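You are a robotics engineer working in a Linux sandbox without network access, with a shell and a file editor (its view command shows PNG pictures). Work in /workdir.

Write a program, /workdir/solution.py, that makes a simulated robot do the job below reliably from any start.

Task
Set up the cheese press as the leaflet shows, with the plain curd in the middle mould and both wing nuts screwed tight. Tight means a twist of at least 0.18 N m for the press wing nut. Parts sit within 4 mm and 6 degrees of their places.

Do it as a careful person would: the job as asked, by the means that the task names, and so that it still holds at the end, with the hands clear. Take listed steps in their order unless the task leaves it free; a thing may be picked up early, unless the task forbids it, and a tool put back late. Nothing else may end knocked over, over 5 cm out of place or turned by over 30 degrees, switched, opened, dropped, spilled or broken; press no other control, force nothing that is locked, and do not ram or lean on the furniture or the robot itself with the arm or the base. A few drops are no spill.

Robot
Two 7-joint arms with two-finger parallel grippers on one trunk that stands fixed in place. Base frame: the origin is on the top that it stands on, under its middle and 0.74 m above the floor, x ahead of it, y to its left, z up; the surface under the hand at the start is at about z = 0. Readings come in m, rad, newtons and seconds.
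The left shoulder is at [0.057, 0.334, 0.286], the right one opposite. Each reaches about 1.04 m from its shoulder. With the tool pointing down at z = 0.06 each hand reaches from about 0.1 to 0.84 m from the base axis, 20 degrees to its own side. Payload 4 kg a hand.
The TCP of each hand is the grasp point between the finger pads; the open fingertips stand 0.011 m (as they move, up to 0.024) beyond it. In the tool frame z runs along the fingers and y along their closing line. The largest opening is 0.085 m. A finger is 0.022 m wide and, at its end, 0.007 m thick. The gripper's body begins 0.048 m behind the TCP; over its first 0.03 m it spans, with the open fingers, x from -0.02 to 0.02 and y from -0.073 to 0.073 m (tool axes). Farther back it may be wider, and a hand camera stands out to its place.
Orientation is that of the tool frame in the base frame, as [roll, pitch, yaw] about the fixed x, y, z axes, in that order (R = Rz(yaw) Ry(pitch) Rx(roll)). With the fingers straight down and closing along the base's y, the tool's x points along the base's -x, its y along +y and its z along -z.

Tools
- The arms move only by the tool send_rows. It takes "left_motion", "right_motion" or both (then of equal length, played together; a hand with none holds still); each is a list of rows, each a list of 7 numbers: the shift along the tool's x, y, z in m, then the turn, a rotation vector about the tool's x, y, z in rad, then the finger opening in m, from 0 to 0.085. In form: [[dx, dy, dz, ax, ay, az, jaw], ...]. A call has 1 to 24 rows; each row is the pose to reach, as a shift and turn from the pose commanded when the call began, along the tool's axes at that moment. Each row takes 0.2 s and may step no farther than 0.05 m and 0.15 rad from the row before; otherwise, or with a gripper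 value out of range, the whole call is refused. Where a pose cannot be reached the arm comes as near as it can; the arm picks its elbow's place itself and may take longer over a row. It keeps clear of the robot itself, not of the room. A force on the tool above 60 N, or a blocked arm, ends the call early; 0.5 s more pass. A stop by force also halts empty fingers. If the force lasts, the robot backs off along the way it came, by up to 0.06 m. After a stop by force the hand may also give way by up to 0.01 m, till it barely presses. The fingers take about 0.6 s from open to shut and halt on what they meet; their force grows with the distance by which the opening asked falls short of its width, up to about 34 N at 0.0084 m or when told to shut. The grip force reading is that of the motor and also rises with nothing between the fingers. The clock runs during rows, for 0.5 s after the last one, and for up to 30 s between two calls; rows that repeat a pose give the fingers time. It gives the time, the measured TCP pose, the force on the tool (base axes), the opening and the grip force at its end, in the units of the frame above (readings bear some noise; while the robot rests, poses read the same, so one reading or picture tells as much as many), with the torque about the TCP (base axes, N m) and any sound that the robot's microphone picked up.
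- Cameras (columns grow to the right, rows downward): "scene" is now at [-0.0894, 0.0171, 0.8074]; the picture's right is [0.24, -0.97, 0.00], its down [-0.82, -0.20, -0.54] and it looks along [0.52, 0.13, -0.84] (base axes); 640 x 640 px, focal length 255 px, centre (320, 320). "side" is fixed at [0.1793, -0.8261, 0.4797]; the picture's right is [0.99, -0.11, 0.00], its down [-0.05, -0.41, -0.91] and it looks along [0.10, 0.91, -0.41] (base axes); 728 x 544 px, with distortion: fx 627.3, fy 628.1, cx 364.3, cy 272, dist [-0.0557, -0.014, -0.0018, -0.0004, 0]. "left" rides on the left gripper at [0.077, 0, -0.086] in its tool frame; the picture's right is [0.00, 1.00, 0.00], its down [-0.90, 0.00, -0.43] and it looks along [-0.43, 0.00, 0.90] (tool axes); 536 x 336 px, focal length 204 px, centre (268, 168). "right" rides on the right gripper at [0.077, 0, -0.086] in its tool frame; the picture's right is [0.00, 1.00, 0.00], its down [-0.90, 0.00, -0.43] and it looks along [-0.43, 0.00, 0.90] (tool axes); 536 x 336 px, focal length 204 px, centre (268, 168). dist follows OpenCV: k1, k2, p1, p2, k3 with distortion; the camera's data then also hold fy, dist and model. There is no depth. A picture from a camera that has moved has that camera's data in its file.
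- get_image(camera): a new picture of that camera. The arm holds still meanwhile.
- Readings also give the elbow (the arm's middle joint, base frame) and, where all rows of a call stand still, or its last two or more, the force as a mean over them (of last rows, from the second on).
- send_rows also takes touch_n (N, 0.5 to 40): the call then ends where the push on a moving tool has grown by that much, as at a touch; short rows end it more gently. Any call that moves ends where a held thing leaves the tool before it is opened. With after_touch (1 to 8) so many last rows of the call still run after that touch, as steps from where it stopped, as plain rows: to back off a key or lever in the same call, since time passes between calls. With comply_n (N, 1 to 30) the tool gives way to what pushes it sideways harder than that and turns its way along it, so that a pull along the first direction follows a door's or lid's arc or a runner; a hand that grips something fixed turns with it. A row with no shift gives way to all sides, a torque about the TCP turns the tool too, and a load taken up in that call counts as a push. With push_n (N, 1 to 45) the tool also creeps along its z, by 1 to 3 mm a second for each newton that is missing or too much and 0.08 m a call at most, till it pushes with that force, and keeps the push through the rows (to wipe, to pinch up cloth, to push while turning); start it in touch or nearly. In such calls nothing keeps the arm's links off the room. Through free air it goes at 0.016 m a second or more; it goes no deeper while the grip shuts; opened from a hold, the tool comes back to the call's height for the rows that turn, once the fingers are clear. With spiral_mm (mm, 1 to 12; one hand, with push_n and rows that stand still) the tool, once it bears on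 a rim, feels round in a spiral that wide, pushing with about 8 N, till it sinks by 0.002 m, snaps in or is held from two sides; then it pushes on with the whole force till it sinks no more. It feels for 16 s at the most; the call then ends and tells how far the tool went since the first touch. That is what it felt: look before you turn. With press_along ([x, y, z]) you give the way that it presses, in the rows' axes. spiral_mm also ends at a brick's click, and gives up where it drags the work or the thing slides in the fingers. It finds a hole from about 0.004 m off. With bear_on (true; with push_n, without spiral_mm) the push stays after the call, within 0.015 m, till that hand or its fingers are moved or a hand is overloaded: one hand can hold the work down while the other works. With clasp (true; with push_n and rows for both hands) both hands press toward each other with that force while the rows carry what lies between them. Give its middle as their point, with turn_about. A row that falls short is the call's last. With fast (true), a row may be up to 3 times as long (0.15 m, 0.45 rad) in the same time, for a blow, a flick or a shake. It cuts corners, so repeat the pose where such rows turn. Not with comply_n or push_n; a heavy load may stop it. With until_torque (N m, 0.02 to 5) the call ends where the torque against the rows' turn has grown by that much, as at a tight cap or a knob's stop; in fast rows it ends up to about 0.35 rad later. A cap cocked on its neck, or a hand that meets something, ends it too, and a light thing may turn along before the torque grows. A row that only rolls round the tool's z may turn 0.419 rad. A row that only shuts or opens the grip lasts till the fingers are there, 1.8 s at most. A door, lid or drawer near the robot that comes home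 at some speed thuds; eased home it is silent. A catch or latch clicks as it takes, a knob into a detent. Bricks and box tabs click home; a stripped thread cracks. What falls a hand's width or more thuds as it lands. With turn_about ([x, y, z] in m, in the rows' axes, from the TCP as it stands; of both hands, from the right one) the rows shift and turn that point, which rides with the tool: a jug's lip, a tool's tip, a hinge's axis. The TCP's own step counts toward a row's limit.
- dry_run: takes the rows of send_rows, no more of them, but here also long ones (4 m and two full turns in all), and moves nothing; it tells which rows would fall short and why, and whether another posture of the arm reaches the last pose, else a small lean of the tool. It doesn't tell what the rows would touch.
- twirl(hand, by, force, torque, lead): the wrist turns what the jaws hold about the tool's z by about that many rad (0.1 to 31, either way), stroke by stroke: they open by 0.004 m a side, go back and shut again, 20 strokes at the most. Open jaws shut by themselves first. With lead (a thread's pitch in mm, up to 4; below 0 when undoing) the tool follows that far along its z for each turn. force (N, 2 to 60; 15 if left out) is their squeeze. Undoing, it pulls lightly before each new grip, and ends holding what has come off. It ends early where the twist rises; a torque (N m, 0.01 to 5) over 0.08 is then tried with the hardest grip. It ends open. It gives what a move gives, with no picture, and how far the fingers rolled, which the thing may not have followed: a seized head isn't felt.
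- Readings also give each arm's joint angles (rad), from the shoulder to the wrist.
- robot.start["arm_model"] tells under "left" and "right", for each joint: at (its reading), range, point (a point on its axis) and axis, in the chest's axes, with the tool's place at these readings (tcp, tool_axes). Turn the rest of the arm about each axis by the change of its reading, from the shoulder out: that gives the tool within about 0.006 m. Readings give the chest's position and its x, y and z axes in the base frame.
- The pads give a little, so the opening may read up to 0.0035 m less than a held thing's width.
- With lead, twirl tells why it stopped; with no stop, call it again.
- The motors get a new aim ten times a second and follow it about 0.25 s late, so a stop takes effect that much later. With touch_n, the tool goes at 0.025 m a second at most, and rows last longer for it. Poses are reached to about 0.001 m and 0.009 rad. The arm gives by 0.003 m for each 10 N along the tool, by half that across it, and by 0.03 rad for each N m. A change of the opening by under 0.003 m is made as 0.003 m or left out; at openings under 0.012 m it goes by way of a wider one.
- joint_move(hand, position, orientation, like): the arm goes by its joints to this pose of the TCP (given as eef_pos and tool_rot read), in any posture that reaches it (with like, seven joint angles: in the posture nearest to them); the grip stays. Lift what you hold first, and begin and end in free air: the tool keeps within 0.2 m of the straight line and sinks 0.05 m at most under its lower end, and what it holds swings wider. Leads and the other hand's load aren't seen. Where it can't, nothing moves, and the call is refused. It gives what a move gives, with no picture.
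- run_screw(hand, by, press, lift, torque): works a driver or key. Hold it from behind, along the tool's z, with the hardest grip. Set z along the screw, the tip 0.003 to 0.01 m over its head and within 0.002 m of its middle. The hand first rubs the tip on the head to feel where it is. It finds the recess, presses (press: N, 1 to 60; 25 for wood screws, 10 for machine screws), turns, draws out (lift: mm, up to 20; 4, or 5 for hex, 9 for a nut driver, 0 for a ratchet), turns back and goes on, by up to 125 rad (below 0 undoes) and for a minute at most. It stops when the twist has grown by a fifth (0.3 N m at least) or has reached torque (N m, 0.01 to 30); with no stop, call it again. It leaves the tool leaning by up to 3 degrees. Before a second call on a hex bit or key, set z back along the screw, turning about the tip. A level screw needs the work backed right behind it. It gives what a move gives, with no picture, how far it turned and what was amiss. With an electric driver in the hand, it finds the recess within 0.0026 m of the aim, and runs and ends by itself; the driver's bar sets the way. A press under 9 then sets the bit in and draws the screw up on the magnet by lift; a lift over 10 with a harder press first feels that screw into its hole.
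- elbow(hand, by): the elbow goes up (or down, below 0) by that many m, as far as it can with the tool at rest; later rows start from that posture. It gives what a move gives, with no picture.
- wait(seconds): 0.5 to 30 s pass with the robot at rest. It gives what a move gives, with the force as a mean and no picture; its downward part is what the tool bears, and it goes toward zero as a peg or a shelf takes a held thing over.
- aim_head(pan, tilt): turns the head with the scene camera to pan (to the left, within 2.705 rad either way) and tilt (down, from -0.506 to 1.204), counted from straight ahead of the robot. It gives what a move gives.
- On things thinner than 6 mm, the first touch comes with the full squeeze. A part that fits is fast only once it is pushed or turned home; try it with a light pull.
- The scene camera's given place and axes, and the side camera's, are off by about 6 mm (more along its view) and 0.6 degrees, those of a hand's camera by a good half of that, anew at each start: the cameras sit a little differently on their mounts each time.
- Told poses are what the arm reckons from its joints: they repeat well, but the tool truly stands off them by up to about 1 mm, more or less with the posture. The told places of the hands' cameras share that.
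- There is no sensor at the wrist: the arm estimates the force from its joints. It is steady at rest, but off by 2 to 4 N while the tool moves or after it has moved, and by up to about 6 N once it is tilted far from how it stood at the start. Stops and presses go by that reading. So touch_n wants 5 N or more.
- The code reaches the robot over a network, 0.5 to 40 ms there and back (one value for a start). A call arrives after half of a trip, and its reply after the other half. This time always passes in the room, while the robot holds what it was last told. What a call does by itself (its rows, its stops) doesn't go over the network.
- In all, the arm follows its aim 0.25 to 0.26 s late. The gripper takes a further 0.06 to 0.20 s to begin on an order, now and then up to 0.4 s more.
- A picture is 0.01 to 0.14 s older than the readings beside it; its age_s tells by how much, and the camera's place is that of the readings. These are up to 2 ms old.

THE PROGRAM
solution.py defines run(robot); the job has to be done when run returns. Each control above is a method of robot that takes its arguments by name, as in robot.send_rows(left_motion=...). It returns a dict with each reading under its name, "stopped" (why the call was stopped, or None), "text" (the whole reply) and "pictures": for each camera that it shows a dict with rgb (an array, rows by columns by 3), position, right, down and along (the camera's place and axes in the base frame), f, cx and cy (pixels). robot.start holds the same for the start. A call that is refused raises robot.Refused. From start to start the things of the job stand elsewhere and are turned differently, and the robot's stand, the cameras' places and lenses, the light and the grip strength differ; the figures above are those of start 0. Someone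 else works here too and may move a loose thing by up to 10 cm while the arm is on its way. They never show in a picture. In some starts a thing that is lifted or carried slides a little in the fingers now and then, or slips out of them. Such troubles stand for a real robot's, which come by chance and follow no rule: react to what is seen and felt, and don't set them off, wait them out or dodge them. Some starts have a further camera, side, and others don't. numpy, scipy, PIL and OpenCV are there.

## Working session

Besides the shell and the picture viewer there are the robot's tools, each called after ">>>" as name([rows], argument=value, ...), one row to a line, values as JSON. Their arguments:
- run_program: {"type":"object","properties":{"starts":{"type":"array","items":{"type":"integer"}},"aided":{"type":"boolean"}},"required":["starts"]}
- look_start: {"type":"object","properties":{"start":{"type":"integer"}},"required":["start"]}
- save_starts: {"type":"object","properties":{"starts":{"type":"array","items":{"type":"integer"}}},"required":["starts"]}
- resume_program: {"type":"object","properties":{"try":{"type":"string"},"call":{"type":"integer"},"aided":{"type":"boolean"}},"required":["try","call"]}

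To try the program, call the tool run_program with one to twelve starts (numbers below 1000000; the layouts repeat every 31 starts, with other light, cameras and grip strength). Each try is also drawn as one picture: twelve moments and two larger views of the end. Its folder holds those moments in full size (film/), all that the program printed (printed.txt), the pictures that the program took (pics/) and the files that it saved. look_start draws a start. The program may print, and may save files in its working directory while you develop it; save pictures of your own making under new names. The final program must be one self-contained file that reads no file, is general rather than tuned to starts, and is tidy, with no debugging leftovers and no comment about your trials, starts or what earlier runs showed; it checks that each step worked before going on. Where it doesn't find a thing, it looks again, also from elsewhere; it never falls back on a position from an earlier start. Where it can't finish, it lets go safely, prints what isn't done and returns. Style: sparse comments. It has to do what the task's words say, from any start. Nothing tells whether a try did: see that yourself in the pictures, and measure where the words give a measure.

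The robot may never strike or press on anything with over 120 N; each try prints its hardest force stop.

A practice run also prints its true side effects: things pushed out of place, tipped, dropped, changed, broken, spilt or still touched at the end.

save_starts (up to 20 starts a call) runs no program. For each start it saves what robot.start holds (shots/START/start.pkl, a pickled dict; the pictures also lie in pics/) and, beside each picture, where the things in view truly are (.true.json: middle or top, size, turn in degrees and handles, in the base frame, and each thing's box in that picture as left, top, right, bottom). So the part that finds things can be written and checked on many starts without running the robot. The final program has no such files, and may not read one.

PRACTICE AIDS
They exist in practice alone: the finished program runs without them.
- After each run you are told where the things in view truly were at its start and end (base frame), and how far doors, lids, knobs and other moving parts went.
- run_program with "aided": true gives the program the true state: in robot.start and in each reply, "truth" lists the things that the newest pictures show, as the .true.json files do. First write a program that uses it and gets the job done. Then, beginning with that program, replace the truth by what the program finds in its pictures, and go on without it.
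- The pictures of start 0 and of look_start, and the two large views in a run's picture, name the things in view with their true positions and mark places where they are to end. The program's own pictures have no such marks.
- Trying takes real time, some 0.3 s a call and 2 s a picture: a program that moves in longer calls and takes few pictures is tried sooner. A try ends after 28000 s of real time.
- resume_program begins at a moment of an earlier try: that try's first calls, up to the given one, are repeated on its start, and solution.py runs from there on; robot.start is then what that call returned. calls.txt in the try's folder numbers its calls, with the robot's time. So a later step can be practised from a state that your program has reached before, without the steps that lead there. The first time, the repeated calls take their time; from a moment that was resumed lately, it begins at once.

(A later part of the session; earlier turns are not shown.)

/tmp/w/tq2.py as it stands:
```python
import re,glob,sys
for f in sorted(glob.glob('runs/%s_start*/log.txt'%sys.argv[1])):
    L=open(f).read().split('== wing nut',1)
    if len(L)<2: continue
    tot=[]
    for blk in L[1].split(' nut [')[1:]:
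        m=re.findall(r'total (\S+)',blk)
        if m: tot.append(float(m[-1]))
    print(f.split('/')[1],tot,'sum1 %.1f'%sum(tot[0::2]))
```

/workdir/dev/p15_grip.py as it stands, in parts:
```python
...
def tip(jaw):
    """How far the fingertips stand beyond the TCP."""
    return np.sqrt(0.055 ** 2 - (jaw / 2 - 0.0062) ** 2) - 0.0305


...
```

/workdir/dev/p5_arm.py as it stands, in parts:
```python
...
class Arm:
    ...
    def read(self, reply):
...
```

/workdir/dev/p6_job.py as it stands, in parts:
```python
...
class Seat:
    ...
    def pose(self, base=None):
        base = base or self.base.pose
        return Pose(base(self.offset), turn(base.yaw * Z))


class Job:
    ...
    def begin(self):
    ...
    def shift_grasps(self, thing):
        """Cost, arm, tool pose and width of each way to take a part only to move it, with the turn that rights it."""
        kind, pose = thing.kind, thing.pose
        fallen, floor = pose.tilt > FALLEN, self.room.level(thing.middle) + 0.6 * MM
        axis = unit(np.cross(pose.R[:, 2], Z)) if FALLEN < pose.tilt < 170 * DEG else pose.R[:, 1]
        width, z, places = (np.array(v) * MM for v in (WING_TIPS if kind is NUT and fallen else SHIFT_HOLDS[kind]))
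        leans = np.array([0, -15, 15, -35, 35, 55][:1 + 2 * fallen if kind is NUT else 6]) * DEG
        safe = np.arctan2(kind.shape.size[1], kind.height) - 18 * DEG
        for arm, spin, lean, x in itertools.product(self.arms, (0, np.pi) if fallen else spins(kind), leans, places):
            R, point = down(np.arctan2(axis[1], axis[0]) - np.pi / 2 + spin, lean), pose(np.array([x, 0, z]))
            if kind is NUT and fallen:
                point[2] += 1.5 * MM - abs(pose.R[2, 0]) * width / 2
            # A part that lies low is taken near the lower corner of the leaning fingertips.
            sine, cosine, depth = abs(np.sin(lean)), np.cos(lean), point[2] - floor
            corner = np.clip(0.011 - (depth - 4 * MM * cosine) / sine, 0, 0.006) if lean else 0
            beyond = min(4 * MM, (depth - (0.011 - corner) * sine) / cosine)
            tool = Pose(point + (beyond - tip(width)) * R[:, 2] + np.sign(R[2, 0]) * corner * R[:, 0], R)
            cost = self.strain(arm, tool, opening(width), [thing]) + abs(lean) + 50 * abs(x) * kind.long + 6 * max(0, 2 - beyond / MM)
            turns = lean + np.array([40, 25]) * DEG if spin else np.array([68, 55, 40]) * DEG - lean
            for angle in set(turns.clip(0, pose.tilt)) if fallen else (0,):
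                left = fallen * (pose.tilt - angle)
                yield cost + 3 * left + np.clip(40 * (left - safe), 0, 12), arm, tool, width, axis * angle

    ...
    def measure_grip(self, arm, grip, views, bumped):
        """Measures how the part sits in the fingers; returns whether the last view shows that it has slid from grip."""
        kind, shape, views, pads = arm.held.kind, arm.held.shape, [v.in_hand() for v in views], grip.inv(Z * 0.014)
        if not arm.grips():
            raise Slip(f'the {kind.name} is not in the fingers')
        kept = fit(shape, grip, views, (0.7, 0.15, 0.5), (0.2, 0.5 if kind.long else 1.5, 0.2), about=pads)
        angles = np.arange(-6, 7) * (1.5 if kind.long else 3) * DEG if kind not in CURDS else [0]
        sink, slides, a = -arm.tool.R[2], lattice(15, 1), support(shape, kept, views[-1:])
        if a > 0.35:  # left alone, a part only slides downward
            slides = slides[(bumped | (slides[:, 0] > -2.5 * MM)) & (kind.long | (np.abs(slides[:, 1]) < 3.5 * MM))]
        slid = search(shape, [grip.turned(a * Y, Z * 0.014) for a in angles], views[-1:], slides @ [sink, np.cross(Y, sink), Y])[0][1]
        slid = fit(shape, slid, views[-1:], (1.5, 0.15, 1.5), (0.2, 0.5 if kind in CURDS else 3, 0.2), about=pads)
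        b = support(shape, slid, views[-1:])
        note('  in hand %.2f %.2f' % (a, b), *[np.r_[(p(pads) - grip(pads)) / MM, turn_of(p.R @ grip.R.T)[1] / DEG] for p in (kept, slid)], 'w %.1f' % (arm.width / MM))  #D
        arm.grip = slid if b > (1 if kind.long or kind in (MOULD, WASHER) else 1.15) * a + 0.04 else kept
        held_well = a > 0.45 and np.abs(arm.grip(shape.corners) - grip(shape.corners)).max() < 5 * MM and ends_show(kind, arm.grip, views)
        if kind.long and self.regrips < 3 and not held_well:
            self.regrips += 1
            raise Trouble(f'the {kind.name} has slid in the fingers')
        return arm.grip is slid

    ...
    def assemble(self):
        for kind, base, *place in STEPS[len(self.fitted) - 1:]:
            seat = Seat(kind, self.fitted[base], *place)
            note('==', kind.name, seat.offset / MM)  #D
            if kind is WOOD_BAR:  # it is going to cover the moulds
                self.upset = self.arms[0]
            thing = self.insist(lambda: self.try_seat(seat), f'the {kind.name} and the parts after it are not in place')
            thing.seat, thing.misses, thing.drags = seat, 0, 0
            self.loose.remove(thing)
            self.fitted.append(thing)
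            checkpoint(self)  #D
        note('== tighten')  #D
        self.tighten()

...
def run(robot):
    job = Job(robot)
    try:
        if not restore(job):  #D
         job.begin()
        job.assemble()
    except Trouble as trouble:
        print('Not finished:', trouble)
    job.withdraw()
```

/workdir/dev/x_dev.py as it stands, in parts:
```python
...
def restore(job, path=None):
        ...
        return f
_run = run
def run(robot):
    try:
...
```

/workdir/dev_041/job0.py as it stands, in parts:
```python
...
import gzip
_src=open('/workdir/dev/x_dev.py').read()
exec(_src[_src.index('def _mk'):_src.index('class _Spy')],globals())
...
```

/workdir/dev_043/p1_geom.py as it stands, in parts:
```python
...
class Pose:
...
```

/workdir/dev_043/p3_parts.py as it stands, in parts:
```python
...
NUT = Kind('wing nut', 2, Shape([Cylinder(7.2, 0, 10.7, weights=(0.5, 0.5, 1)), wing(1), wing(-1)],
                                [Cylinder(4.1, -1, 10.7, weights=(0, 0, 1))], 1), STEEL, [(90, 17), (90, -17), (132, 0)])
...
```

```bash
cd /workdir && python - <<'E'
from dev.ed import ed
ed('p6_job.py','''            tool = Pose(point + (beyond - tip(width)) * R[:, 2] + np.sign(R[2, 0]) * corner * R[:, 0], R)
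''','''            aside = np.sign(R[2, 0]) * corner * R[:, 0]
            if kind is NUT and aside @ pose.R[:, 2] < 0:
                continue  # the lower wing would wedge under the fingertip
            tool = Pose(point + (beyond - tip(width)) * R[:, 2] + aside, R)
''')
ed('p6_job.py','''        if not restore(job):  #D
         job.begin()
''','''        job.begin()
''')
s=open('dev/x_dev.py').read()
s=s.replace("_run = run\n","_begin = Job.begin\nJob.begin = lambda job: restore(job) or _begin(job)\n_run = run\n")
open('dev/x_dev.py','w').write(s)
E
for s in 3010 3026 3029 3032 3009 3024 3027; do echo "-- $s"; grep -B4 "has slid" runs/044_start$s/log.txt | grep -E "in hand|grip|slid" | sed -E 's/ +/ /g; s/\[\(0.*//' | cut -c1-120; done; ./sh 3031 "^ *88[0-9] " 60 | grep -E "shift|dry" | head -30
```

```text
-- 3010
 82 grip 62.0 [-0.46 -0.3 0.1 ] F 18.2 jaw 53.0
 87 in hand 0.80 0.81 [-0.23 0.14 2.04 0.66] [-0.43 0.39 3.81 1.4 ] w 62.0
 90 in hand 0.80 0.80 [-0.32 0.17 2.31 1.09] [-0.5 0.2 3.58 1.87] w 62.0
 90 TROUBLE the whey pan has slid in the fingers 
-- 3026
 58 grip 62.1 [ 0.33 -0.01 -0.44] F 35.2 jaw 53.0
 63 in hand 0.79 0.76 [-0.24 0.24 1.91 0.83] [-3.17 0.15 4.5 4.32] w 62.1
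 66 in hand 0.78 0.77 [-0.28 0.29 2.28 0.97] [-0.93 0.17 5.82 2.96] w 62.1
 66 TROUBLE the whey pan has slid in the fingers 
-- 3029
 57 grip 61.9 [-0.05 0.09 -0.47] F 30.0 jaw 53.0
 62 in hand 0.78 0.76 [-0.7 0.09 1.46 0.86] [ 1.46 0.35 1.55 -4.56] w 61.9
 65 in hand 0.80 0.78 [-0.79 0.26 2.05 1.18] [-3.43 0.28 4.63 4.53] w 61.9
 65 TROUBLE the whey pan has slid in the fingers 
 92 grip 61.9 [-0.3 -0.24 0.17] F 30.2 jaw 53.0
 97 in hand 0.79 0.79 [-1.16 0.22 1.74 1.15] [-1.92 0.2 7.15 3.87] w 61.9
 97 TROUBLE the whey pan has slid in the fingers 
 724 grip 30.0 [-0.38 -0.51 -0.31] F 29.5 jaw 21.0
 729 in hand 0.94 0.94 [ 0.32 0.04 0.32 -0.35] [ 0.41 0.03 0.3 -0.49] w 30.0
 732 in hand 0.85 0.90 [0.06 0.16 0.88 0.46] [-0.84 0.11 4.04 4.24] w 30.0
 732 TROUBLE the wooden bar has slid in the fingers 
-- 3032
 58 grip 62.0 [-0.5 0.32 -0.11] F 18.2 jaw 53.0
 63 in hand 0.75 0.73 [-0.73 0.2 1.47 0.61] [-5.45 0.09 11.75 9.43] w 62.0
 66 in hand 0.79 0.78 [-0.77 0.22 1.76 0.76] [-0.73 0.08 1.6 0.67] w 62.0
 69 in hand 0.79 0.80 [-0.86 0.29 2.15 1.01] [-0.7 -0.03 0.88 0.51] w 62.0
 69 TROUBLE the whey pan has slid in the fingers 
-- 3009
 610 grip 30.0 [-0.33 -0.06 -0.38] F 30.0 jaw 21.0
 616 in hand 0.93 0.93 [ 0.21 -0.13 1.41 0.84] [-0.3 -0.15 3.13 2.13] w 30.0
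 619 in hand 0.92 0.92 [ 0.02 -0.13 1.96 1.29] [-0.3 -0.12 2.93 2.08] w 30.0
 619 TROUBLE the wooden bar has slid in the fingers 
-- 3024
 809 grip 23.9 [-0.29 0.03 -0.06] F 33.8 jaw 15.0
 815 in hand 0.94 0.94 [ 0.42 -0.16 0.8 1.28] [-0.18 -0.18 2.27 2.46] w 23.9
 819 in hand 0.95 0.95 [ 0.2 -0.15 1.74 1.85] [-0.16 -0.16 3.03 2.66] w 23.9
 819 TROUBLE the red bar has slid in the fingers 
-- 3027
 726 grip 24.2 [ 0.59 -0.42 0.06] F 28.6 jaw 15.0
 732 in hand 0.94 0.93 [-0.04 -0.25 0.56 1.13] [-0.69 -0.26 1.59 2.32] w 24.2
 735 in hand 0.94 0.94 [-0.29 -0.19 1.12 1.64] [-0.79 -0.15 1.74 2.46] w 24.2
 735 TROUBLE the red bar has slid in the fingers 
 882 shift cost 7.4 ('right', ([ 1., -4., 8.]), '15', ([0.41, 0.34, 0.03]), '55')
 889 dry right (row 8: joint 4 at its end (1 is at the shoulder); short by 0.012 m and 0.419 rad
 891 dry left (row 4: joint 4 at its end (1 is at the shoulder); short by 0.04 m and 0.0 rad
 892 dry right (row 10: the arm would meet the robot's body; short by 0.034 m and 0.14 rad
 893 shift cost 20.1 ('right', ([ 2., -6., 14.]), '0', ([0.42, 0.35, 0.03]), '40')
 915 shift cost 2.7 ('left', ([ 1., -4., 9.]), '15', ([0.47, 0.46, 0.04]), '39')
 922 dry left (row 14: joint 6 at its end (1 is at the shoulder); short by 0.002 m and 0.419 rad
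 923 dry left (row 14: joint 6 at its end (1 is at the shoulder); short by 0.003 m and 0.454 rad
 924 shift cost 10.3 ('left', ([ 1., -4., 8.]), '15', ([0.48, 0.36, 0.03]), '55')
 939 shift cost 15.0 ('left', ([ 2., -6., 14.]), '0', ([0.48, 0.46, 0.03]), '68')
 946 dry left (row 14: joint 6, 7 at its end (1 is at the shoulder); short by 0.01 m and 1.955 rad
 947 shift cost 16.7 ('left', ([ 2., -6., 14.]), '0', ([0.43, 0.31, 0.03]), '40')
 967 shift cost 3.4 ('left', ([ 2., -5., 10.]), '0', ([0.47, 0.31, 0.04]), '40')
 975 shift cost 17.4 ('left', ([ 1., -4., 20.]), '15', ([0.38, 0.3 , 0.04]), '40')
 992 dry left (row 2: joint 4 at its end (1 is at the shoulder); short by 0.014 m and 0.611 rad
 993 dry left (row 2: joint 4 at its end (1 is at the shoulder); short by 0.014 m and 0.611 rad
 993 shift cost 44.9 ('left', ([ 2., -6., 12.]), '15', ([0.43, 0.31, 0.04]), '40')
1001 shift cost 20.2 ('left', ([ 1., -4., 20.]), '15', ([0.43, 0.3 , 0.04]), '40')
1018 shift cost 6.7 ('left', ([ 2., -6., 11.]), '0', ([0.47, 0.31, 0.04]), '40')
1026 shift cost 13.6 ('left', ([ 2., -6., 14.]), '0', ([0.47, 0.46, 0.03]), '68')
```

```bash
cd /workdir && python - <<'E'
from dev.ed import ed
ed('p6_job.py',"np.clip(40 * (left - safe), 0, 12)","np.clip(40 * (left - safe), 0, 20 if kind is NUT else 12)")
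ed('p6_job.py',"if kind.long and self.regrips < 3 and not held_well:","if kind.long and self.regrips < 2 and not held_well:")
ed('p6_job.py',"thing.seat, thing.misses, thing.drags = seat, 0, 0\n","thing.seat, thing.misses, thing.drags, self.regrips = seat, 0, 0, 0\n")
E
./mk dev/x_dev.py
```

```text
2053 solution.py
```

>>> run_program(starts=[3025,3033,3034,3035,3036,3037,3038,3039,3040,3041,3042,3043])

```text
start 3025: the program ran to its end; ended at 1749 s after 1276 calls; force stops 0; side effects: none; picture: runs/045_start3025/film.png
truly, at the start (base frame, m): cheese press foot middle [0.38, 0.05, 0.088], turned -90.0 degrees; whey pan middle [0.495, 0.325, 0.014], turned -90.0 degrees; draining plate middle [0.397, 0.378, 0.016], turned -86.0 degrees; cheese mould middle [0.495, -0.16, 0.03], turned -90.0 degrees; chilli curd middle [0.415, -0.245, 0.021], turned -90.0 degrees; cheese follower middle [0.354, -0.163, 0.024], turned -24.0 degrees; cheese mould middle [0.495, -0.245, 0.03], turned -90.0 degrees; plain curd middle [0.389, -0.36, 0.021], turned -177.0 degrees; cheese follower middle [0.335, -0.245, 0.024], turned -90.0 degrees; cheese mould middle [0.512, -0.315, 0.03], turned 177.0 degrees; herb curd middle [0.479, 0.028, 0.021], turned -83.0 degrees; cheese follower middle [0.322, -0.333, 0.024], turned 123.0 degrees; wooden press bar middle [0.312, 0.32, 0.025], turned -90.0 degrees; red press bar middle [0.252, 0.32, 0.022], turned -90.0 degrees; press spring middle [0.202, -0.043, 0.012], turned -121.0 degrees; brass press washer middle [0.255, -0.146, 0.017], turned -90.0 degrees
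truly, at the end (base frame, m): cheese press foot middle [0.38, 0.05, 0.088], turned -90.0 degrees; whey pan middle [0.38, 0.05, 0.037], turned 90.0 degrees; draining plate middle [0.38, 0.05, 0.043], turned -90.0 degrees; cheese mould middle [0.38, 0.116, 0.069], turned -60.0 degrees; chilli curd middle [0.38, 0.116, 0.065], turned -78.0 degrees; cheese follower middle [0.381, 0.116, 0.094], turned 6.0 degrees; cheese mould middle [0.38, 0.051, 0.069], turned -60.0 degrees; plain curd middle [0.381, 0.05, 0.064], turned -148.0 degrees; cheese follower middle [0.381, 0.051, 0.093], turned -60.0 degrees; cheese mould middle [0.38, -0.016, 0.069], turned -153.0 degrees; herb curd middle [0.38, -0.016, 0.064], turned -80.0 degrees; cheese follower middle [0.381, -0.016, 0.093], turned 108.0 degrees; wooden press bar middle [0.381, 0.05, 0.116], turned -90.0 degrees; red press bar middle [0.38, 0.05, 0.151], turned -90.0 degrees; press spring middle [0.38, -0.077, 0.135], turned -129.0 degrees; brass press washer middle [0.381, 0.178, 0.158], turned -45.0 degrees

start 3033: the program ran to its end; ended at 1701 s after 1229 calls; force stops 0; side effects: none; picture: runs/045_start3033/film.png
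truly, at the start (base frame, m): cheese press foot middle [0.38, 0.0, 0.088], turned -90.0 degrees; whey pan middle [0.495, 0.275, 0.014], turned -90.0 degrees; draining plate middle [0.405, 0.29, 0.016], turned -90.0 degrees; cheese mould middle [0.495, -0.21, 0.03], turned -90.0 degrees; chilli curd middle [0.359, -0.28, 0.021], turned -87.0 degrees; cheese follower middle [0.494, -0.074, 0.024], turned 130.0 degrees; cheese mould middle [0.495, -0.295, 0.03], turned -90.0 degrees; plain curd middle [0.404, -0.372, 0.021], turned 135.0 degrees; cheese follower middle [0.15, -0.212, 0.016], turned -55.0 degrees; cheese mould middle [0.495, -0.38, 0.03], turned -90.0 degrees; herb curd middle [0.365, -0.218, 0.021], turned -73.0 degrees; cheese follower middle [0.308, -0.42, 0.024], turned -157.0 degrees; wooden press bar middle [0.312, 0.27, 0.025], turned -90.0 degrees; red press bar middle [0.252, 0.27, 0.022], turned -90.0 degrees; press spring middle [0.239, 0.053, 0.02], turned -136.0 degrees; brass press washer middle [0.255, -0.196, 0.017], turned -90.0 degrees
truly, at the end (base frame, m): cheese press foot middle [0.38, 0.0, 0.088], turned -90.0 degrees; whey pan middle [0.381, 0.0, 0.037], turned -90.0 degrees; draining plate middle [0.381, 0.001, 0.043], turned -90.0 degrees; cheese mould middle [0.381, 0.066, 0.069], turned -61.0 degrees; chilli curd middle [0.379, 0.066, 0.065], turned -73.0 degrees; cheese follower middle [0.379, 0.066, 0.093], turned 131.0 degrees; cheese mould middle [0.38, 0.001, 0.069], turned -45.0 degrees; plain curd middle [0.38, 0.001, 0.064], turned 162.0 degrees; cheese follower middle [0.379, 0.0, 0.093], turned -26.0 degrees; cheese mould middle [0.38, -0.065, 0.069], turned -45.0 degrees; herb curd middle [0.381, -0.065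, 0.064], turned -81.0 degrees; cheese follower middle [0.382, -0.065, 0.093], turned -142.0 degrees; wooden press bar middle [0.381, 0.0, 0.116], turned -90.0 degrees; red press bar middle [0.38, 0.0, 0.151], turned -90.0 degrees; press spring middle [0.381, 0.127, 0.136], turned -113.0 degrees; brass press washer middle [0.381, 0.128, 0.158], turned -60.0 degrees

start 3034: the program ran to its end; ended at 1658 s after 1166 calls; force stops 0; side effects: none; picture: runs/045_start3034/film.png
truly, at the start (base frame, m): cheese press foot middle [0.38, 0.05, 0.088], turned -90.0 degrees; whey pan middle [0.495, 0.325, 0.014], turned -90.0 degrees; draining plate middle [0.405, 0.34, 0.016], turned -90.0 degrees; cheese mould middle [0.495, -0.16, 0.03], turned -90.0 degrees; chilli curd middle [0.351, -0.266, 0.021], turned -6.0 degrees; cheese follower middle [0.488, 0.066, 0.024], turned 25.0 degrees; cheese mould middle [0.495, -0.245, 0.03], turned -90.0 degrees; plain curd middle [0.403, -0.354, 0.021], turned -15.0 degrees; cheese follower middle [0.093, -0.139, 0.016], turned -90.0 degrees; cheese mould middle [0.492, -0.347, 0.03], turned -93.0 degrees; herb curd middle [0.385, -0.163, 0.021], turned -5.0 degrees; cheese follower middle [0.313, -0.368, 0.024], turned 9.0 degrees; wooden press bar middle [0.312, 0.32, 0.025], turned -90.0 degrees; red press bar middle [0.252, 0.32, 0.022], turned -90.0 degrees; press spring middle [0.154, 0.076, 0.012], turned 127.0 degrees; brass press washer middle [0.255, -0.146, 0.017], turned -90.0 degrees
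truly, at the end (base frame, m): cheese press foot middle [0.38, 0.05, 0.088], turned -90.0 degrees; whey pan middle [0.381, 0.051, 0.037], turned -90.0 degrees; draining plate middle [0.382, 0.052, 0.043], turned -90.0 degrees; cheese mould middle [0.382, 0.119, 0.069], turned -61.0 degrees; chilli curd middle [0.382, 0.121, 0.064], turned -12.0 degrees; cheese follower middle [0.382, 0.119, 0.093], turned 26.0 degrees; cheese mould middle [0.382, 0.052, 0.069], turned -45.0 degrees; plain curd middle [0.383, 0.053, 0.064], turned 15.0 degrees; cheese follower middle [0.383, 0.053, 0.093], turned -45.0 degrees; cheese mould middle [0.382, -0.014, 0.069], turned -48.0 degrees; herb curd middle [0.381, -0.013, 0.064], turned -19.0 degrees; cheese follower middle [0.381, -0.013, 0.093], turned 9.0 degrees; wooden press bar middle [0.381, 0.049, 0.116], turned -90.0 degrees; red press bar middle [0.381, 0.05, 0.151], turned -90.0 degrees; press spring middle [0.382, 0.179, 0.136], turned 153.0 degrees; brass press washer middle [0.381, 0.178, 0.158], turned -46.0 degrees

start 3035: the program ran to its end; ended at 1777 s after 1221 calls; force stops 0; side effects: none; picture: runs/045_start3035/film.png
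truly, at the start (base frame, m): cheese press foot middle [0.38, -0.05, 0.088], turned -90.0 degrees; whey pan middle [0.495, 0.225, 0.014], turned -90.0 degrees; draining plate middle [0.405, 0.24, 0.016], turned -90.0 degrees; cheese mould middle [0.5, -0.243, 0.03], turned -90.0 degrees; chilli curd middle [0.387, -0.354, 0.021], turned 120.0 degrees; cheese follower middle [0.351, -0.271, 0.024], turned 0.0 degrees; cheese mould middle [0.495, -0.345, 0.03], turned -90.0 degrees; plain curd middle [0.401, -0.484, 0.02], turned 94.0 degrees; cheese follower middle [0.172, -0.343, 0.016], turned 27.0 degrees; cheese mould middle [0.495, -0.43, 0.03], turned -90.0 degrees; herb curd middle [0.415, -0.26, 0.021], turned -90.0 degrees; cheese follower middle [0.335, -0.43, 0.024], turned -90.0 degrees; wooden press bar middle [0.312, 0.22, 0.025], turned -90.0 degrees; red press bar middle [0.252, 0.22, 0.022], turned -90.0 degrees; press spring middle [0.204, -0.029, 0.008], turned 89.0 degrees; brass press washer middle [0.255, -0.246, 0.017], turned -90.0 degrees
truly, at the end (base frame, m): cheese press foot middle [0.379, -0.05, 0.088], turned -90.0 degrees; whey pan middle [0.38, -0.05, 0.037], turned -91.0 degrees; draining plate middle [0.38, -0.05, 0.043], turned -91.0 degrees; cheese mould middle [0.381, 0.016, 0.069], turned -61.0 degrees; chilli curd middle [0.38, 0.016, 0.065], turned 145.0 degrees; cheese follower middle [0.381, 0.016, 0.094], turned 30.0 degrees; cheese mould middle [0.38, -0.05, 0.069], turned -46.0 degrees; plain curd middle [0.382, -0.05, 0.064], turned -171.0 degrees; cheese follower middle [0.381, -0.049, 0.093], turned 57.0 degrees; cheese mould middle [0.378, -0.115, 0.069], turned -46.0 degrees; herb curd middle [0.379, -0.115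, 0.064], turned -81.0 degrees; cheese follower middle [0.379, -0.116, 0.093], turned -60.0 degrees; wooden press bar middle [0.379, -0.05, 0.116], turned -90.0 degrees; red press bar middle [0.379, -0.049, 0.151], turned -90.0 degrees; press spring middle [0.379, -0.177, 0.135], turned 8.0 degrees; brass press washer middle [0.381, 0.078, 0.158], turned -61.0 degrees

start 3036: the program ran to its end; ended at 1823 s after 1291 calls; force stops 0; side effects: none; picture: runs/045_start3036/film.png
truly, at the start (base frame, m): cheese press foot middle [0.38, 0.05, 0.088], turned -90.0 degrees; whey pan middle [0.495, 0.325, 0.014], turned -90.0 degrees; draining plate middle [0.405, 0.34, 0.016], turned -90.0 degrees; cheese mould middle [0.495, -0.16, 0.03], turned -90.0 degrees; chilli curd middle [0.415, -0.245, 0.021], turned -90.0 degrees; cheese follower middle [0.483, -0.029, 0.024], turned 153.0 degrees; cheese mould middle [0.495, -0.245, 0.03], turned -90.0 degrees; plain curd middle [0.424, -0.372, 0.021], turned -105.0 degrees; cheese follower middle [0.151, -0.141, 0.016], turned 57.0 degrees; cheese mould middle [0.495, -0.33, 0.03], turned -90.0 degrees; herb curd middle [0.405, -0.149, 0.021], turned -64.0 degrees; cheese follower middle [0.314, -0.347, 0.024], turned 64.0 degrees; wooden press bar middle [0.181, 0.266, 0.007], turned 93.0 degrees; red press bar middle [0.252, 0.32, 0.022], turned -90.0 degrees; press spring middle [0.255, 0.11, 0.02], turned -90.0 degrees; brass press washer middle [0.255, -0.146, 0.017], turned -90.0 degrees
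truly, at the end (base frame, m): cheese press foot middle [0.381, 0.05, 0.088], turned -90.0 degrees; whey pan middle [0.381, 0.051, 0.037], turned -90.0 degrees; draining plate middle [0.381, 0.051, 0.043], turned -90.0 degrees; cheese mould middle [0.382, 0.117, 0.069], turned -61.0 degrees; chilli curd middle [0.382, 0.118, 0.065], turned -74.0 degrees; cheese follower middle [0.383, 0.117, 0.094], turned 169.0 degrees; cheese mould middle [0.381, 0.051, 0.069], turned -60.0 degrees; plain curd middle [0.381, 0.051, 0.064], turned -55.0 degrees; cheese follower middle [0.382, 0.051, 0.093], turned 102.0 degrees; cheese mould middle [0.38, -0.015, 0.069], turned -60.0 degrees; herb curd middle [0.38, -0.016, 0.064], turned -63.0 degrees; cheese follower middle [0.381, -0.015, 0.093], turned 64.0 degrees; wooden press bar middle [0.381, 0.05, 0.116], turned 90.0 degrees; red press bar middle [0.381, 0.05, 0.151], turned -90.0 degrees; press spring middle [0.381, 0.178, 0.136], turned -67.0 degrees; brass press washer middle [0.382, 0.178, 0.158], turned -45.0 degrees

start 3037: the program ran to its end; ended at 2364 s after 1654 calls; force stops 0; side effects: none; picture: runs/045_start3037/film.png
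truly, at the start (base frame, m): cheese press foot middle [0.38, 0.0, 0.088], turned -90.0 degrees; whey pan middle [0.495, 0.275, 0.014], turned -90.0 degrees; draining plate middle [0.384, 0.302, 0.016], turned 93.0 degrees; cheese mould middle [0.495, -0.21, 0.03], turned -90.0 degrees; chilli curd middle [0.415, -0.295, 0.021], turned -90.0 degrees; cheese follower middle [0.365, -0.221, 0.024], turned 111.0 degrees; cheese mould middle [0.495, -0.295, 0.03], turned -90.0 degrees; plain curd middle [0.424, -0.387, 0.021], turned -176.0 degrees; cheese follower middle [0.335, -0.295, 0.024], turned -90.0 degrees; cheese mould middle [0.508, -0.391, 0.03], turned 22.0 degrees; herb curd middle [0.469, -0.14, 0.021], turned -168.0 degrees; cheese follower middle [0.335, -0.38, 0.024], turned -90.0 degrees; wooden press bar middle [0.312, 0.27, 0.025], turned -90.0 degrees; red press bar middle [0.252, 0.27, 0.022], turned -90.0 degrees; press spring middle [0.169, -0.079, 0.012], turned 44.0 degrees; brass press washer middle [0.255, -0.196, 0.017], turned -90.0 degrees
truly, at the end (base frame, m): cheese press foot middle [0.38, 0.0, 0.088], turned -90.0 degrees; whey pan middle [0.379, 0.0, 0.038], turned -90.0 degrees; draining plate middle [0.38, 0.0, 0.044], turned 90.0 degrees; cheese mould middle [0.379, 0.066, 0.069], turned -60.0 degrees; chilli curd middle [0.379, 0.067, 0.065], turned -39.0 degrees; cheese follower middle [0.379, 0.066, 0.094], turned 111.0 degrees; cheese mould middle [0.381, 0.0, 0.069], turned -53.0 degrees; plain curd middle [0.383, 0.0, 0.065], turned -134.0 degrees; cheese follower middle [0.381, 0.001, 0.094], turned -59.0 degrees; cheese mould middle [0.381, -0.065, 0.069], turned 70.0 degrees; herb curd middle [0.382, -0.066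, 0.065], turned 177.0 degrees; cheese follower middle [0.382, -0.065, 0.094], turned -74.0 degrees; wooden press bar middle [0.38, 0.001, 0.117], turned -90.0 degrees; red press bar middle [0.381, 0.001, 0.152], turned -90.0 degrees; press spring middle [0.38, 0.129, 0.136], turned 77.0 degrees; brass press washer middle [0.38, 0.129, 0.158], turned -57.0 degrees
Not finished: the wing nut and the parts after it are not in place

start 3038: the program ran to its end; ended at 387 s after 239 calls; force stops 0; side effects: none; picture: runs/045_start3038/film.png
truly, at the start (base frame, m): cheese press foot middle [0.38, 0.1, 0.088], turned -90.0 degrees; whey pan middle [0.495, 0.375, 0.014], turned -90.0 degrees; draining plate middle [0.365, 0.468, 0.016], turned 106.0 degrees; cheese mould middle [0.434, -0.1, 0.03], turned 43.0 degrees; chilli curd middle [0.415, -0.195, 0.021], turned -90.0 degrees; cheese follower middle [0.335, -0.11, 0.024], turned -90.0 degrees; cheese mould middle [0.495, -0.195, 0.03], turned -90.0 degrees; plain curd middle [0.407, -0.338, 0.018], turned -106.0 degrees; cheese follower middle [0.18, -0.035, 0.016], turned -32.0 degrees; cheese mould middle [0.488, -0.29, 0.03], turned -17.0 degrees; herb curd middle [0.498, 0.06, 0.021], turned -129.0 degrees; cheese follower middle [0.318, -0.272, 0.024], turned 141.0 degrees; wooden press bar middle [0.181, 0.334, 0.007], turned 80.0 degrees; red press bar middle [0.252, 0.37, 0.022], turned -90.0 degrees; press spring middle [0.209, 0.032, 0.012], turned 117.0 degrees; brass press washer middle [0.255, -0.096, 0.017], turned -90.0 degrees
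truly, at the end (base frame, m): cheese press foot middle [0.38, 0.1, 0.088], turned -90.0 degrees; whey pan middle [0.381, 0.101, 0.038], turned -90.0 degrees; draining plate middle [0.411, 0.441, 0.022], turned -8.0 degrees; cheese mould middle [0.434, -0.1, 0.03], turned 43.0 degrees; chilli curd middle [0.415, -0.195, 0.021], turned -90.0 degrees; cheese follower middle [0.335, -0.11, 0.024], turned -90.0 degrees; cheese mould middle [0.495, -0.195, 0.03], turned -90.0 degrees; plain curd middle [0.407, -0.338, 0.018], turned -106.0 degrees; cheese follower middle [0.18, -0.035, 0.016], turned -32.0 degrees; cheese mould middle [0.488, -0.29, 0.03], turned -17.0 degrees; herb curd middle [0.498, 0.06, 0.021], turned -129.0 degrees; cheese follower middle [0.318, -0.272, 0.024], turned 141.0 degrees; wooden press bar middle [0.181, 0.334, 0.007], turned 80.0 degrees; red press bar middle [0.252, 0.37, 0.022], turned -90.0 degrees; press spring middle [0.209, 0.032, 0.012], turned 117.0 degrees; brass press washer middle [0.255, -0.096, 0.017], turned -90.0 degrees
Not finished: the draining plate and the parts after it are not in place

start 3039: the program ran to its end; ended at 1891 s after 1348 calls; force stops 0; side effects: none; picture: runs/045_start3039/film.png
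truly, at the start (base frame, m): cheese press foot middle [0.38, 0.0, 0.088], turned -90.0 degrees; whey pan middle [0.495, 0.275, 0.014], turned -90.0 degrees; draining plate middle [0.415, 0.271, 0.016], turned 92.0 degrees; cheese mould middle [0.489, -0.186, 0.03], turned 59.0 degrees; chilli curd middle [0.399, -0.267, 0.021], turned -2.0 degrees; cheese follower middle [0.335, -0.21, 0.024], turned -90.0 degrees; cheese mould middle [0.495, -0.295, 0.03], turned -90.0 degrees; plain curd middle [0.406, -0.435, 0.019], turned 93.0 degrees; cheese follower middle [0.146, -0.198, 0.016], turned 41.0 degrees; cheese mould middle [0.495, -0.38, 0.03], turned -90.0 degrees; herb curd middle [0.415, -0.21, 0.021], turned -90.0 degrees; cheese follower middle [0.31, -0.29, 0.024], turned -156.0 degrees; wooden press bar middle [0.312, 0.27, 0.025], turned -90.0 degrees; red press bar middle [0.252, 0.27, 0.022], turned -90.0 degrees; press spring middle [0.161, 0.002, 0.012], turned 82.0 degrees; brass press washer middle [0.255, -0.196, 0.017], turned -90.0 degrees
truly, at the end (base frame, m): cheese press foot middle [0.38, 0.0, 0.088], turned -90.0 degrees; whey pan middle [0.381, 0.0, 0.037], turned -90.0 degrees; draining plate middle [0.381, 0.001, 0.043], turned 90.0 degrees; cheese mould middle [0.382, 0.068, 0.069], turned 91.0 degrees; chilli curd middle [0.381, 0.069, 0.065], turned 15.0 degrees; cheese follower middle [0.382, 0.068, 0.093], turned -60.0 degrees; cheese mould middle [0.382, 0.002, 0.069], turned -45.0 degrees; plain curd middle [0.382, 0.002, 0.064], turned -175.0 degrees; cheese follower middle [0.383, -0.064, 0.093], turned 71.0 degrees; cheese mould middle [0.382, -0.064, 0.069], turned -45.0 degrees; herb curd middle [0.382, -0.062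, 0.064], turned -83.0 degrees; cheese follower middle [0.382, 0.002, 0.093], turned -125.0 degrees; wooden press bar middle [0.381, 0.001, 0.116], turned -90.0 degrees; red press bar middle [0.381, 0.0, 0.151], turned -90.0 degrees; press spring middle [0.38, -0.129, 0.135], turned 53.0 degrees; brass press washer middle [0.381, 0.128, 0.158], turned -60.0 degrees

start 3040: the program ran to its end; ended at 1725 s after 1268 calls; force stops 0; side effects: none; picture: runs/045_start3040/film.png
truly, at the start (base frame, m): cheese press foot middle [0.38, 0.0, 0.088], turned -90.0 degrees; whey pan middle [0.495, 0.275, 0.014], turned -90.0 degrees; draining plate middle [0.405, 0.29, 0.016], turned -90.0 degrees; cheese mould middle [0.495, -0.21, 0.03], turned -90.0 degrees; chilli curd middle [0.415, -0.295, 0.021], turned -90.0 degrees; cheese follower middle [0.484, -0.009, 0.024], turned -43.0 degrees; cheese mould middle [0.495, -0.295, 0.03], turned -90.0 degrees; plain curd middle [0.415, -0.38, 0.021], turned -90.0 degrees; cheese follower middle [0.335, -0.295, 0.024], turned -90.0 degrees; cheese mould middle [0.487, -0.427, 0.03], turned 77.0 degrees; herb curd middle [0.352, -0.221, 0.021], turned 88.0 degrees; cheese follower middle [0.322, -0.418, 0.024], turned 52.0 degrees; wooden press bar middle [0.312, 0.27, 0.025], turned -90.0 degrees; red press bar middle [0.252, 0.27, 0.022], turned -90.0 degrees; press spring middle [0.123, 0.028, 0.012], turned -29.0 degrees; brass press washer middle [0.255, -0.196, 0.017], turned -90.0 degrees
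truly, at the end (base frame, m): cheese press foot middle [0.38, 0.0, 0.088], turned -90.0 degrees; whey pan middle [0.38, 0.0, 0.037], turned -90.0 degrees; draining plate middle [0.381, 0.0, 0.043], turned -90.0 degrees; cheese mould middle [0.38, 0.066, 0.069], turned -60.0 degrees; chilli curd middle [0.38, 0.066, 0.065], turned -79.0 degrees; cheese follower middle [0.38, 0.066, 0.094], turned -43.0 degrees; cheese mould middle [0.382, -0.065, 0.069], turned -45.0 degrees; plain curd middle [0.38, 0.001, 0.064], turned -49.0 degrees; cheese follower middle [0.381, 0.001, 0.093], turned -45.0 degrees; cheese mould middle [0.381, 0.001, 0.069], turned 138.0 degrees; herb curd middle [0.382, -0.065, 0.064], turned 88.0 degrees; cheese follower middle [0.383, -0.065, 0.093], turned 81.0 degrees; wooden press bar middle [0.381, 0.0, 0.116], turned -90.0 degrees; red press bar middle [0.38, 0.001, 0.151], turned -90.0 degrees; press spring middle [0.38, -0.128, 0.135], turned -67.0 degrees; brass press washer middle [0.381, 0.128, 0.158], turned -60.0 degrees

start 3041: the program ran to its end; ended at 1648 s after 1156 calls; force stops 0; side effects: none; picture: runs/045_start3041/film.png
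truly, at the start (base frame, m): cheese press foot middle [0.38, 0.0, 0.088], turned -90.0 degrees; whey pan middle [0.495, 0.275, 0.014], turned -90.0 degrees; draining plate middle [0.405, 0.29, 0.016], turned -90.0 degrees; cheese mould middle [0.495, -0.21, 0.03], turned -90.0 degrees; chilli curd middle [0.404, -0.272, 0.021], turned 119.0 degrees; cheese follower middle [0.335, -0.21, 0.024], turned -90.0 degrees; cheese mould middle [0.495, -0.295, 0.03], turned -90.0 degrees; plain curd middle [0.423, -0.367, 0.021], turned -36.0 degrees; cheese follower middle [0.335, -0.295, 0.024], turned -90.0 degrees; cheese mould middle [0.495, -0.38, 0.03], turned -90.0 degrees; herb curd middle [0.415, -0.21, 0.021], turned -90.0 degrees; cheese follower middle [0.345, -0.375, 0.024], turned 175.0 degrees; wooden press bar middle [0.312, 0.27, 0.025], turned -90.0 degrees; red press bar middle [0.252, 0.27, 0.022], turned -90.0 degrees; press spring middle [0.151, -0.09, 0.012], turned -65.0 degrees; brass press washer middle [0.255, -0.196, 0.017], turned -90.0 degrees
truly, at the end (base frame, m): cheese press foot middle [0.38, 0.0, 0.088], turned -90.0 degrees; whey pan middle [0.381, 0.0, 0.037], turned -90.0 degrees; draining plate middle [0.381, 0.001, 0.043], turned -90.0 degrees; cheese mould middle [0.381, 0.067, 0.069], turned -61.0 degrees; chilli curd middle [0.38, 0.067, 0.064], turned 133.0 degrees; cheese follower middle [0.38, 0.067, 0.093], turned -60.0 degrees; cheese mould middle [0.381, 0.002, 0.069], turned -46.0 degrees; plain curd middle [0.38, 0.002, 0.064], turned -5.0 degrees; cheese follower middle [0.382, 0.002, 0.093], turned -45.0 degrees; cheese mould middle [0.381, -0.065, 0.069], turned -60.0 degrees; herb curd middle [0.381, -0.064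, 0.064], turned -80.0 degrees; cheese follower middle [0.381, -0.064, 0.093], turned -169.0 degrees; wooden press bar middle [0.38, 0.0, 0.116], turned -90.0 degrees; red press bar middle [0.381, 0.001, 0.151], turned -90.0 degrees; press spring middle [0.379, -0.128, 0.135], turned -34.0 degrees; brass press washer middle [0.381, 0.128, 0.158], turned -60.0 degrees

start 3042: the program ran to its end; ended at 1655 s after 1212 calls; force stops 0; side effects: none; picture: runs/045_start3042/film.png
truly, at the start (base frame, m): cheese press foot middle [0.38, 0.0, 0.088], turned -90.0 degrees; whey pan middle [0.495, 0.275, 0.014], turned -90.0 degrees; draining plate middle [0.391, 0.269, 0.016], turned 103.0 degrees; cheese mould middle [0.495, -0.21, 0.03], turned -90.0 degrees; chilli curd middle [0.415, -0.295, 0.021], turned -90.0 degrees; cheese follower middle [0.335, -0.21, 0.024], turned -90.0 degrees; cheese mould middle [0.495, -0.295, 0.03], turned -90.0 degrees; plain curd middle [0.415, -0.38, 0.021], turned -90.0 degrees; cheese follower middle [0.116, -0.169, 0.016], turned -62.0 degrees; cheese mould middle [0.495, -0.38, 0.03], turned -90.0 degrees; herb curd middle [0.415, -0.21, 0.021], turned -90.0 degrees; cheese follower middle [0.316, -0.41, 0.024], turned -65.0 degrees; wooden press bar middle [0.194, 0.253, 0.011], turned -96.0 degrees; red press bar middle [0.252, 0.27, 0.022], turned -90.0 degrees; press spring middle [0.204, 0.034, 0.012], turned -5.0 degrees; brass press washer middle [0.255, -0.196, 0.017], turned -90.0 degrees
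truly, at the end (base frame, m): cheese press foot middle [0.38, 0.001, 0.088], turned -90.0 degrees; whey pan middle [0.38, 0.0, 0.037], turned -90.0 degrees; draining plate middle [0.38, 0.002, 0.043], turned 90.0 degrees; cheese mould middle [0.38, 0.068, 0.069], turned -60.0 degrees; chilli curd middle [0.379, 0.068, 0.065], turned -56.0 degrees; cheese follower middle [0.38, 0.068, 0.094], turned -60.0 degrees; cheese mould middle [0.38, 0.002, 0.069], turned -45.0 degrees; plain curd middle [0.378, 0.002, 0.064], turned -49.0 degrees; cheese follower middle [0.38, 0.002, 0.093], turned -17.0 degrees; cheese mould middle [0.379, -0.064, 0.069], turned -44.0 degrees; herb curd middle [0.379, -0.062, 0.064], turned -79.0 degrees; cheese follower middle [0.38, -0.063, 0.093], turned -50.0 degrees; wooden press bar middle [0.381, 0.001, 0.116], turned -90.0 degrees; red press bar middle [0.381, 0.001, 0.151], turned -90.0 degrees; press spring middle [0.381, 0.129, 0.136], turned 56.0 degrees; brass press washer middle [0.38, 0.128, 0.158], turned -60.0 degrees

start 3043: the program ran to its end; ended at 1774 s after 1280 calls; force stops 0; side effects: none; picture: runs/045_start3043/film.png
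truly, at the start (base frame, m): cheese press foot middle [0.38, 0.0, 0.088], turned -90.0 degrees; whey pan middle [0.495, 0.275, 0.014], turned -90.0 degrees; draining plate middle [0.405, 0.29, 0.016], turned -90.0 degrees; cheese mould middle [0.494, -0.191, 0.03], turned 139.0 degrees; chilli curd middle [0.403, -0.324, 0.021], turned -136.0 degrees; cheese follower middle [0.479, -0.09, 0.024], turned 76.0 degrees; cheese mould middle [0.495, -0.295, 0.03], turned -90.0 degrees; plain curd middle [0.419, -0.435, 0.019], turned 99.0 degrees; cheese follower middle [0.317, -0.236, 0.024], turned 83.0 degrees; cheese mould middle [0.54, -0.437, 0.026], turned 118.0 degrees; herb curd middle [0.415, -0.21, 0.021], turned -90.0 degrees; cheese follower middle [0.332, -0.437, 0.022], turned -33.0 degrees; wooden press bar middle [0.312, 0.329, 0.023], turned 89.0 degrees; red press bar middle [0.252, 0.27, 0.022], turned -90.0 degrees; press spring middle [0.192, -0.036, 0.012], turned -95.0 degrees; brass press washer middle [0.255, -0.196, 0.017], turned -90.0 degrees
truly, at the end (base frame, m): cheese press foot middle [0.38, 0.0, 0.088], turned -90.0 degrees; whey pan middle [0.38, 0.0, 0.037], turned -90.0 degrees; draining plate middle [0.381, 0.0, 0.043], turned -90.0 degrees; cheese mould middle [0.381, 0.067, 0.069], turned 169.0 degrees; chilli curd middle [0.381, 0.067, 0.065], turned -101.0 degrees; cheese follower middle [0.382, 0.067, 0.094], turned 91.0 degrees; cheese mould middle [0.381, 0.001, 0.069], turned -45.0 degrees; plain curd middle [0.382, 0.003, 0.064], turned -168.0 degrees; cheese follower middle [0.382, 0.001, 0.093], turned 113.0 degrees; cheese mould middle [0.38, -0.066, 0.069], turned 165.0 degrees; herb curd middle [0.381, -0.065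, 0.064], turned -79.0 degrees; cheese follower middle [0.379, -0.065, 0.093], turned 56.0 degrees; wooden press bar middle [0.38, 0.0, 0.116], turned 90.0 degrees; red press bar middle [0.381, 0.0, 0.151], turned -90.0 degrees; press spring middle [0.38, -0.128, 0.135], turned -125.0 degrees; brass press washer middle [0.381, 0.128, 0.158], turned -60.0 degrees
```

```bash
cd /workdir; ./py /tmp/w/tq2.py 045 | cut -c1-100; ./sh 3038 "== draining" 60; grep stock runs/045_start3038/log.txt | sed -E "s/.*stock//" | grep -oE "\('drainin[^)]*\)"
```

```text
045_start3025 [8.2, 11.1, 2.5, 0.1] sum1 10.7
045_start3033 [7.2, 11.5, 3.5, 0.2] sum1 10.7
045_start3034 [7.4, 11.5, 3.6, 0.2] sum1 11.0
045_start3035 [8.3, 11.1, 2.5, 0.2] sum1 10.8
045_start3036 [8.2, 11.2, 2.6, 0.2] sum1 10.8
045_start3037 [] sum1 0.0
045_start3039 [7.1, 11.4, 3.6, 0.2] sum1 10.7
045_start3040 [8.2, 11.2, 2.5, 0.2] sum1 10.7
045_start3041 [7.3, 11.6, 3.6, 0.2] sum1 10.9
045_start3042 [8.2, 11.1, 2.5, 0.2] sum1 10.7
045_start3043 [8.2, 11.2, 2.5, 0.2] sum1 10.7
 86 == draining plate [0. 0. 4.]
 87 plan left cost 1.9 lean 1 [0.36 0.47 0.03] [0.63 2.22 0.45 1.02]
 94 seen draining plate 0.76 moved [ 0.14 -0.05 0.45] z 7.0 tilt 0.3
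 101 grip 48.6 [2.2 0.43 6.69] F 18.0 jaw 43.5
 102 TROUBLE the fingers missed the draining plate 
 108 plan left cost 2.3 lean 0 [0.36 0.47 0.03] [ 0.63 2.22 0.46 -2.15]
 119 seen draining plate 0.78 moved [-0.24 0.27 -0.26] z 7.2 tilt 0.5
 126 grip 48.6 [2.1 0.58 6.57] F 21.0 jaw 43.5
 127 TROUBLE the fingers missed the draining plate 
 133 dry left (row 8: joint 6, 7 at its end (1 is at the shoulder); short by 0.011 m and 0.332 rad
 134 dry left (row 8: joint 6, 7 at its end (1 is at the shoulder); short by 0.013 m and 0.384 rad
 135 dry left (row 8: joint 6, 7 at its end (1 is at the shoulder); short by 0.014 m and 0.436 rad
 136 dry left (row 8: joint 6, 7 at its end (1 is at the shoulder); short by 0.017 m and 0.942 rad
 137 dry left (row 8: joint 6, 7 at its end (1 is at the shoulder); short by 0.019 m and 0.977 rad
 137 plan left cost 41.1 lean 15 [0.36 0.47 0.04] [0.68 2.16 0.46 1.8 ]
 138 dry left (row 5: joint 6, 7 at its end (1 is at the shoulder); short by 0.001 m and 0.157 rad
 139 shift cost 3.1 ('left', ([-6., 0., 7.]), '35', ([0.38, 0.41, 0.03]), '35')
 145 seen draining plate 0.72 moved [-0.13 -0.94 -0.57] z 7.1 tilt 0.5
 146 dry left (row 12: joint 6, 7 at its end (1 is at the shoulder); short by 0.001 m and 0.14 rad
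 147 dry left (row 4: joint 4 at its end (1 is at the shoulder); short by 0.012 m and 0.384 rad
 148 dry left (row 12: joint 6, 7 at its end (1 is at the shoulder); short by 0.002 m and 0.244 rad
 149 dry left (row 5: joint 4 at its end (1 is at the shoulder); short by 0.029 m and 0.89 rad
 150 dry left (row 4: joint 4 at its end (1 is at the shoulder); short by 0.008 m and 0.244 rad
 151 dry left (row 12: joint 6, 7 at its end (1 is at the shoulder); short by 0.002 m and 0.052 rad
 152 dry left (row 5: joint 6, 7 at its end (1 is at the shoulder); short by 0.001 m and 0.07 rad
 153 dry left (row 4: joint 4 at its end (1 is at the shoulder); short by 0.019 m and 0.576 rad
 154 dry left (row 5: joint 6, 7 at its end (1 is at the shoulder); short by 0.002 m and 0.297 rad
 155 dry left (row 6: joint 4 at its end (1 is at the shoulder); short by 0.007 m and 1.257 rad
 156 dry left (row 7: joint 1 at its end (1 is at the shoulder); short by 0.003 m and 0.052 rad
 157 dry left (row 7: joint 6, 7 at its end (1 is at the shoulder); short by 0.017 m and 0.0 rad
 157 shift cost 33.0 ('left', ([6., 0., 7.]), '35', ([0.38, 0.4 , 0.03]), '35')
 164 seen draining plate 0.79 moved [-0.13 0.67 -0.44] z 7.0 tilt 0.9
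 168 dragged [25. 0. 0.] [24.8 -0.4 -0.1] [-2.4 1.8 8.9] from z 23.7
 170 plan left cost 9.4 lean 15 [0.39 0.47 0.04] [0.69 2.09 0.49 1.77]
 171 dry left (row 8: joint 4 at its end (1 is at the shoulder); short by 0.008 m and 0.244 rad
 172 shift cost 3.0 ('left', ([-6., 0., 7.]), '35', ([0.38, 0.41, 0.03]), '35')
 183 seen draining plate 0.73 moved [-0.47 -1.21 -0.68] z 7.3 tilt 0.4
 184 dry left (row 12: joint 6, 7 at its end (1 is at the shoulder); short by 0.002 m and 0.192 rad
 185 dry left (row 6: joint 4 at its end (1 is at the shoulder); short by 0.027 m and 4.8 rad
 186 dry left (row 5: joint 6, 7 at its end (1 is at the shoulder); short by 0.001 m and 0.14 rad
 187 dry left (row 12: joint 6, 7 at its end (1 is at the shoulder); short by 0.003 m and 0.279 rad
 188 dry left (row 4: joint 4 at its end (1 is at the shoulder); short by 0.008 m and 0.209 rad
 189 dry left (row 6: joint 4 at its end (1 is at the shoulder); short by 0.027 m and 4.835 rad
 190 dry left (row 5: joint 6, 7 at its end (1 is at the shoulder); short by 0.001 m and 0.122 rad
 191 dry left (row 5: joint 6, 7 at its end (1 is at the shoulder); short by 0.001 m and 0.244 rad
 192 dry left (row 5: joint 6, 7 at its end (1 is at the shoulder); short by 0.002 m and 0.175 rad
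 193 dry left (row 5: joint 6, 7 at its end (1 is at the shoulder); short by 0.004 m and 0.332 rad
 194 dry left (row 5: joint 6, 7 at its end (1 is at the shoulder); short by 0.002 m and 0.297 rad
 195 dry left (row 5: joint 6, 7 at its end (1 is at the shoulder); short by 0.001 m and 0.122 rad
 195 shift cost 32.9 ('left', ([6., 0., 7.]), '35', ([0.38, 0.4 , 0.03]), '35')
 196 dry left (row 5: joint 6, 7 at its end (1 is at the shoulder); short by 0.001 m and 0.14 rad
 199 short [-3.51 13.53 -1.82] [ -3.25 4.92 -54.85] [0.41 0.41 0.1 ] [-0.32 0.49 -0.1 2.02 -3.06 -0.74 -3.07]
 208 seen draining plate 0.78 moved [-0.46 0.18 -0.7 ] z 6.8 tilt 0.6
 212 dragged [25. 0. 0.] [26.1 0.6 0. ] [-3.1 1.9 11. ] from z 23.7
 214 plan left cost 5.3 lean 0 [0.41 0.47 0.03] [0.68 2.07 0.53 1.1 ]
 215 shift cost 2.7 ('left', ([7., 0., 8.]), '35', ([0.38, 0.4 , 0.03]), '35')
 221 seen draining plate 0.58 moved [ 0.86 1.46 -0.35] z 6.8 tilt 0.3
 222 shift cost 2.7 ('left', ([ 6., -0., 7.]), '35', ([0.38, 0.4 , 0.03]), '35')
 230 grip 52.8 [-0.13 -0.04 -0.08] F 32.5 jaw 43.5
 234 short [ 7.54 11.99 0.29] [ 0.01 -0.16 -101.4 ] [0.4 0.43 0.09] [-1.56 1.21 -1.48 2.53 -1.18 -0.8 -0.97]
('drainin', 364, 469, 15, 1, 0.79)
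```

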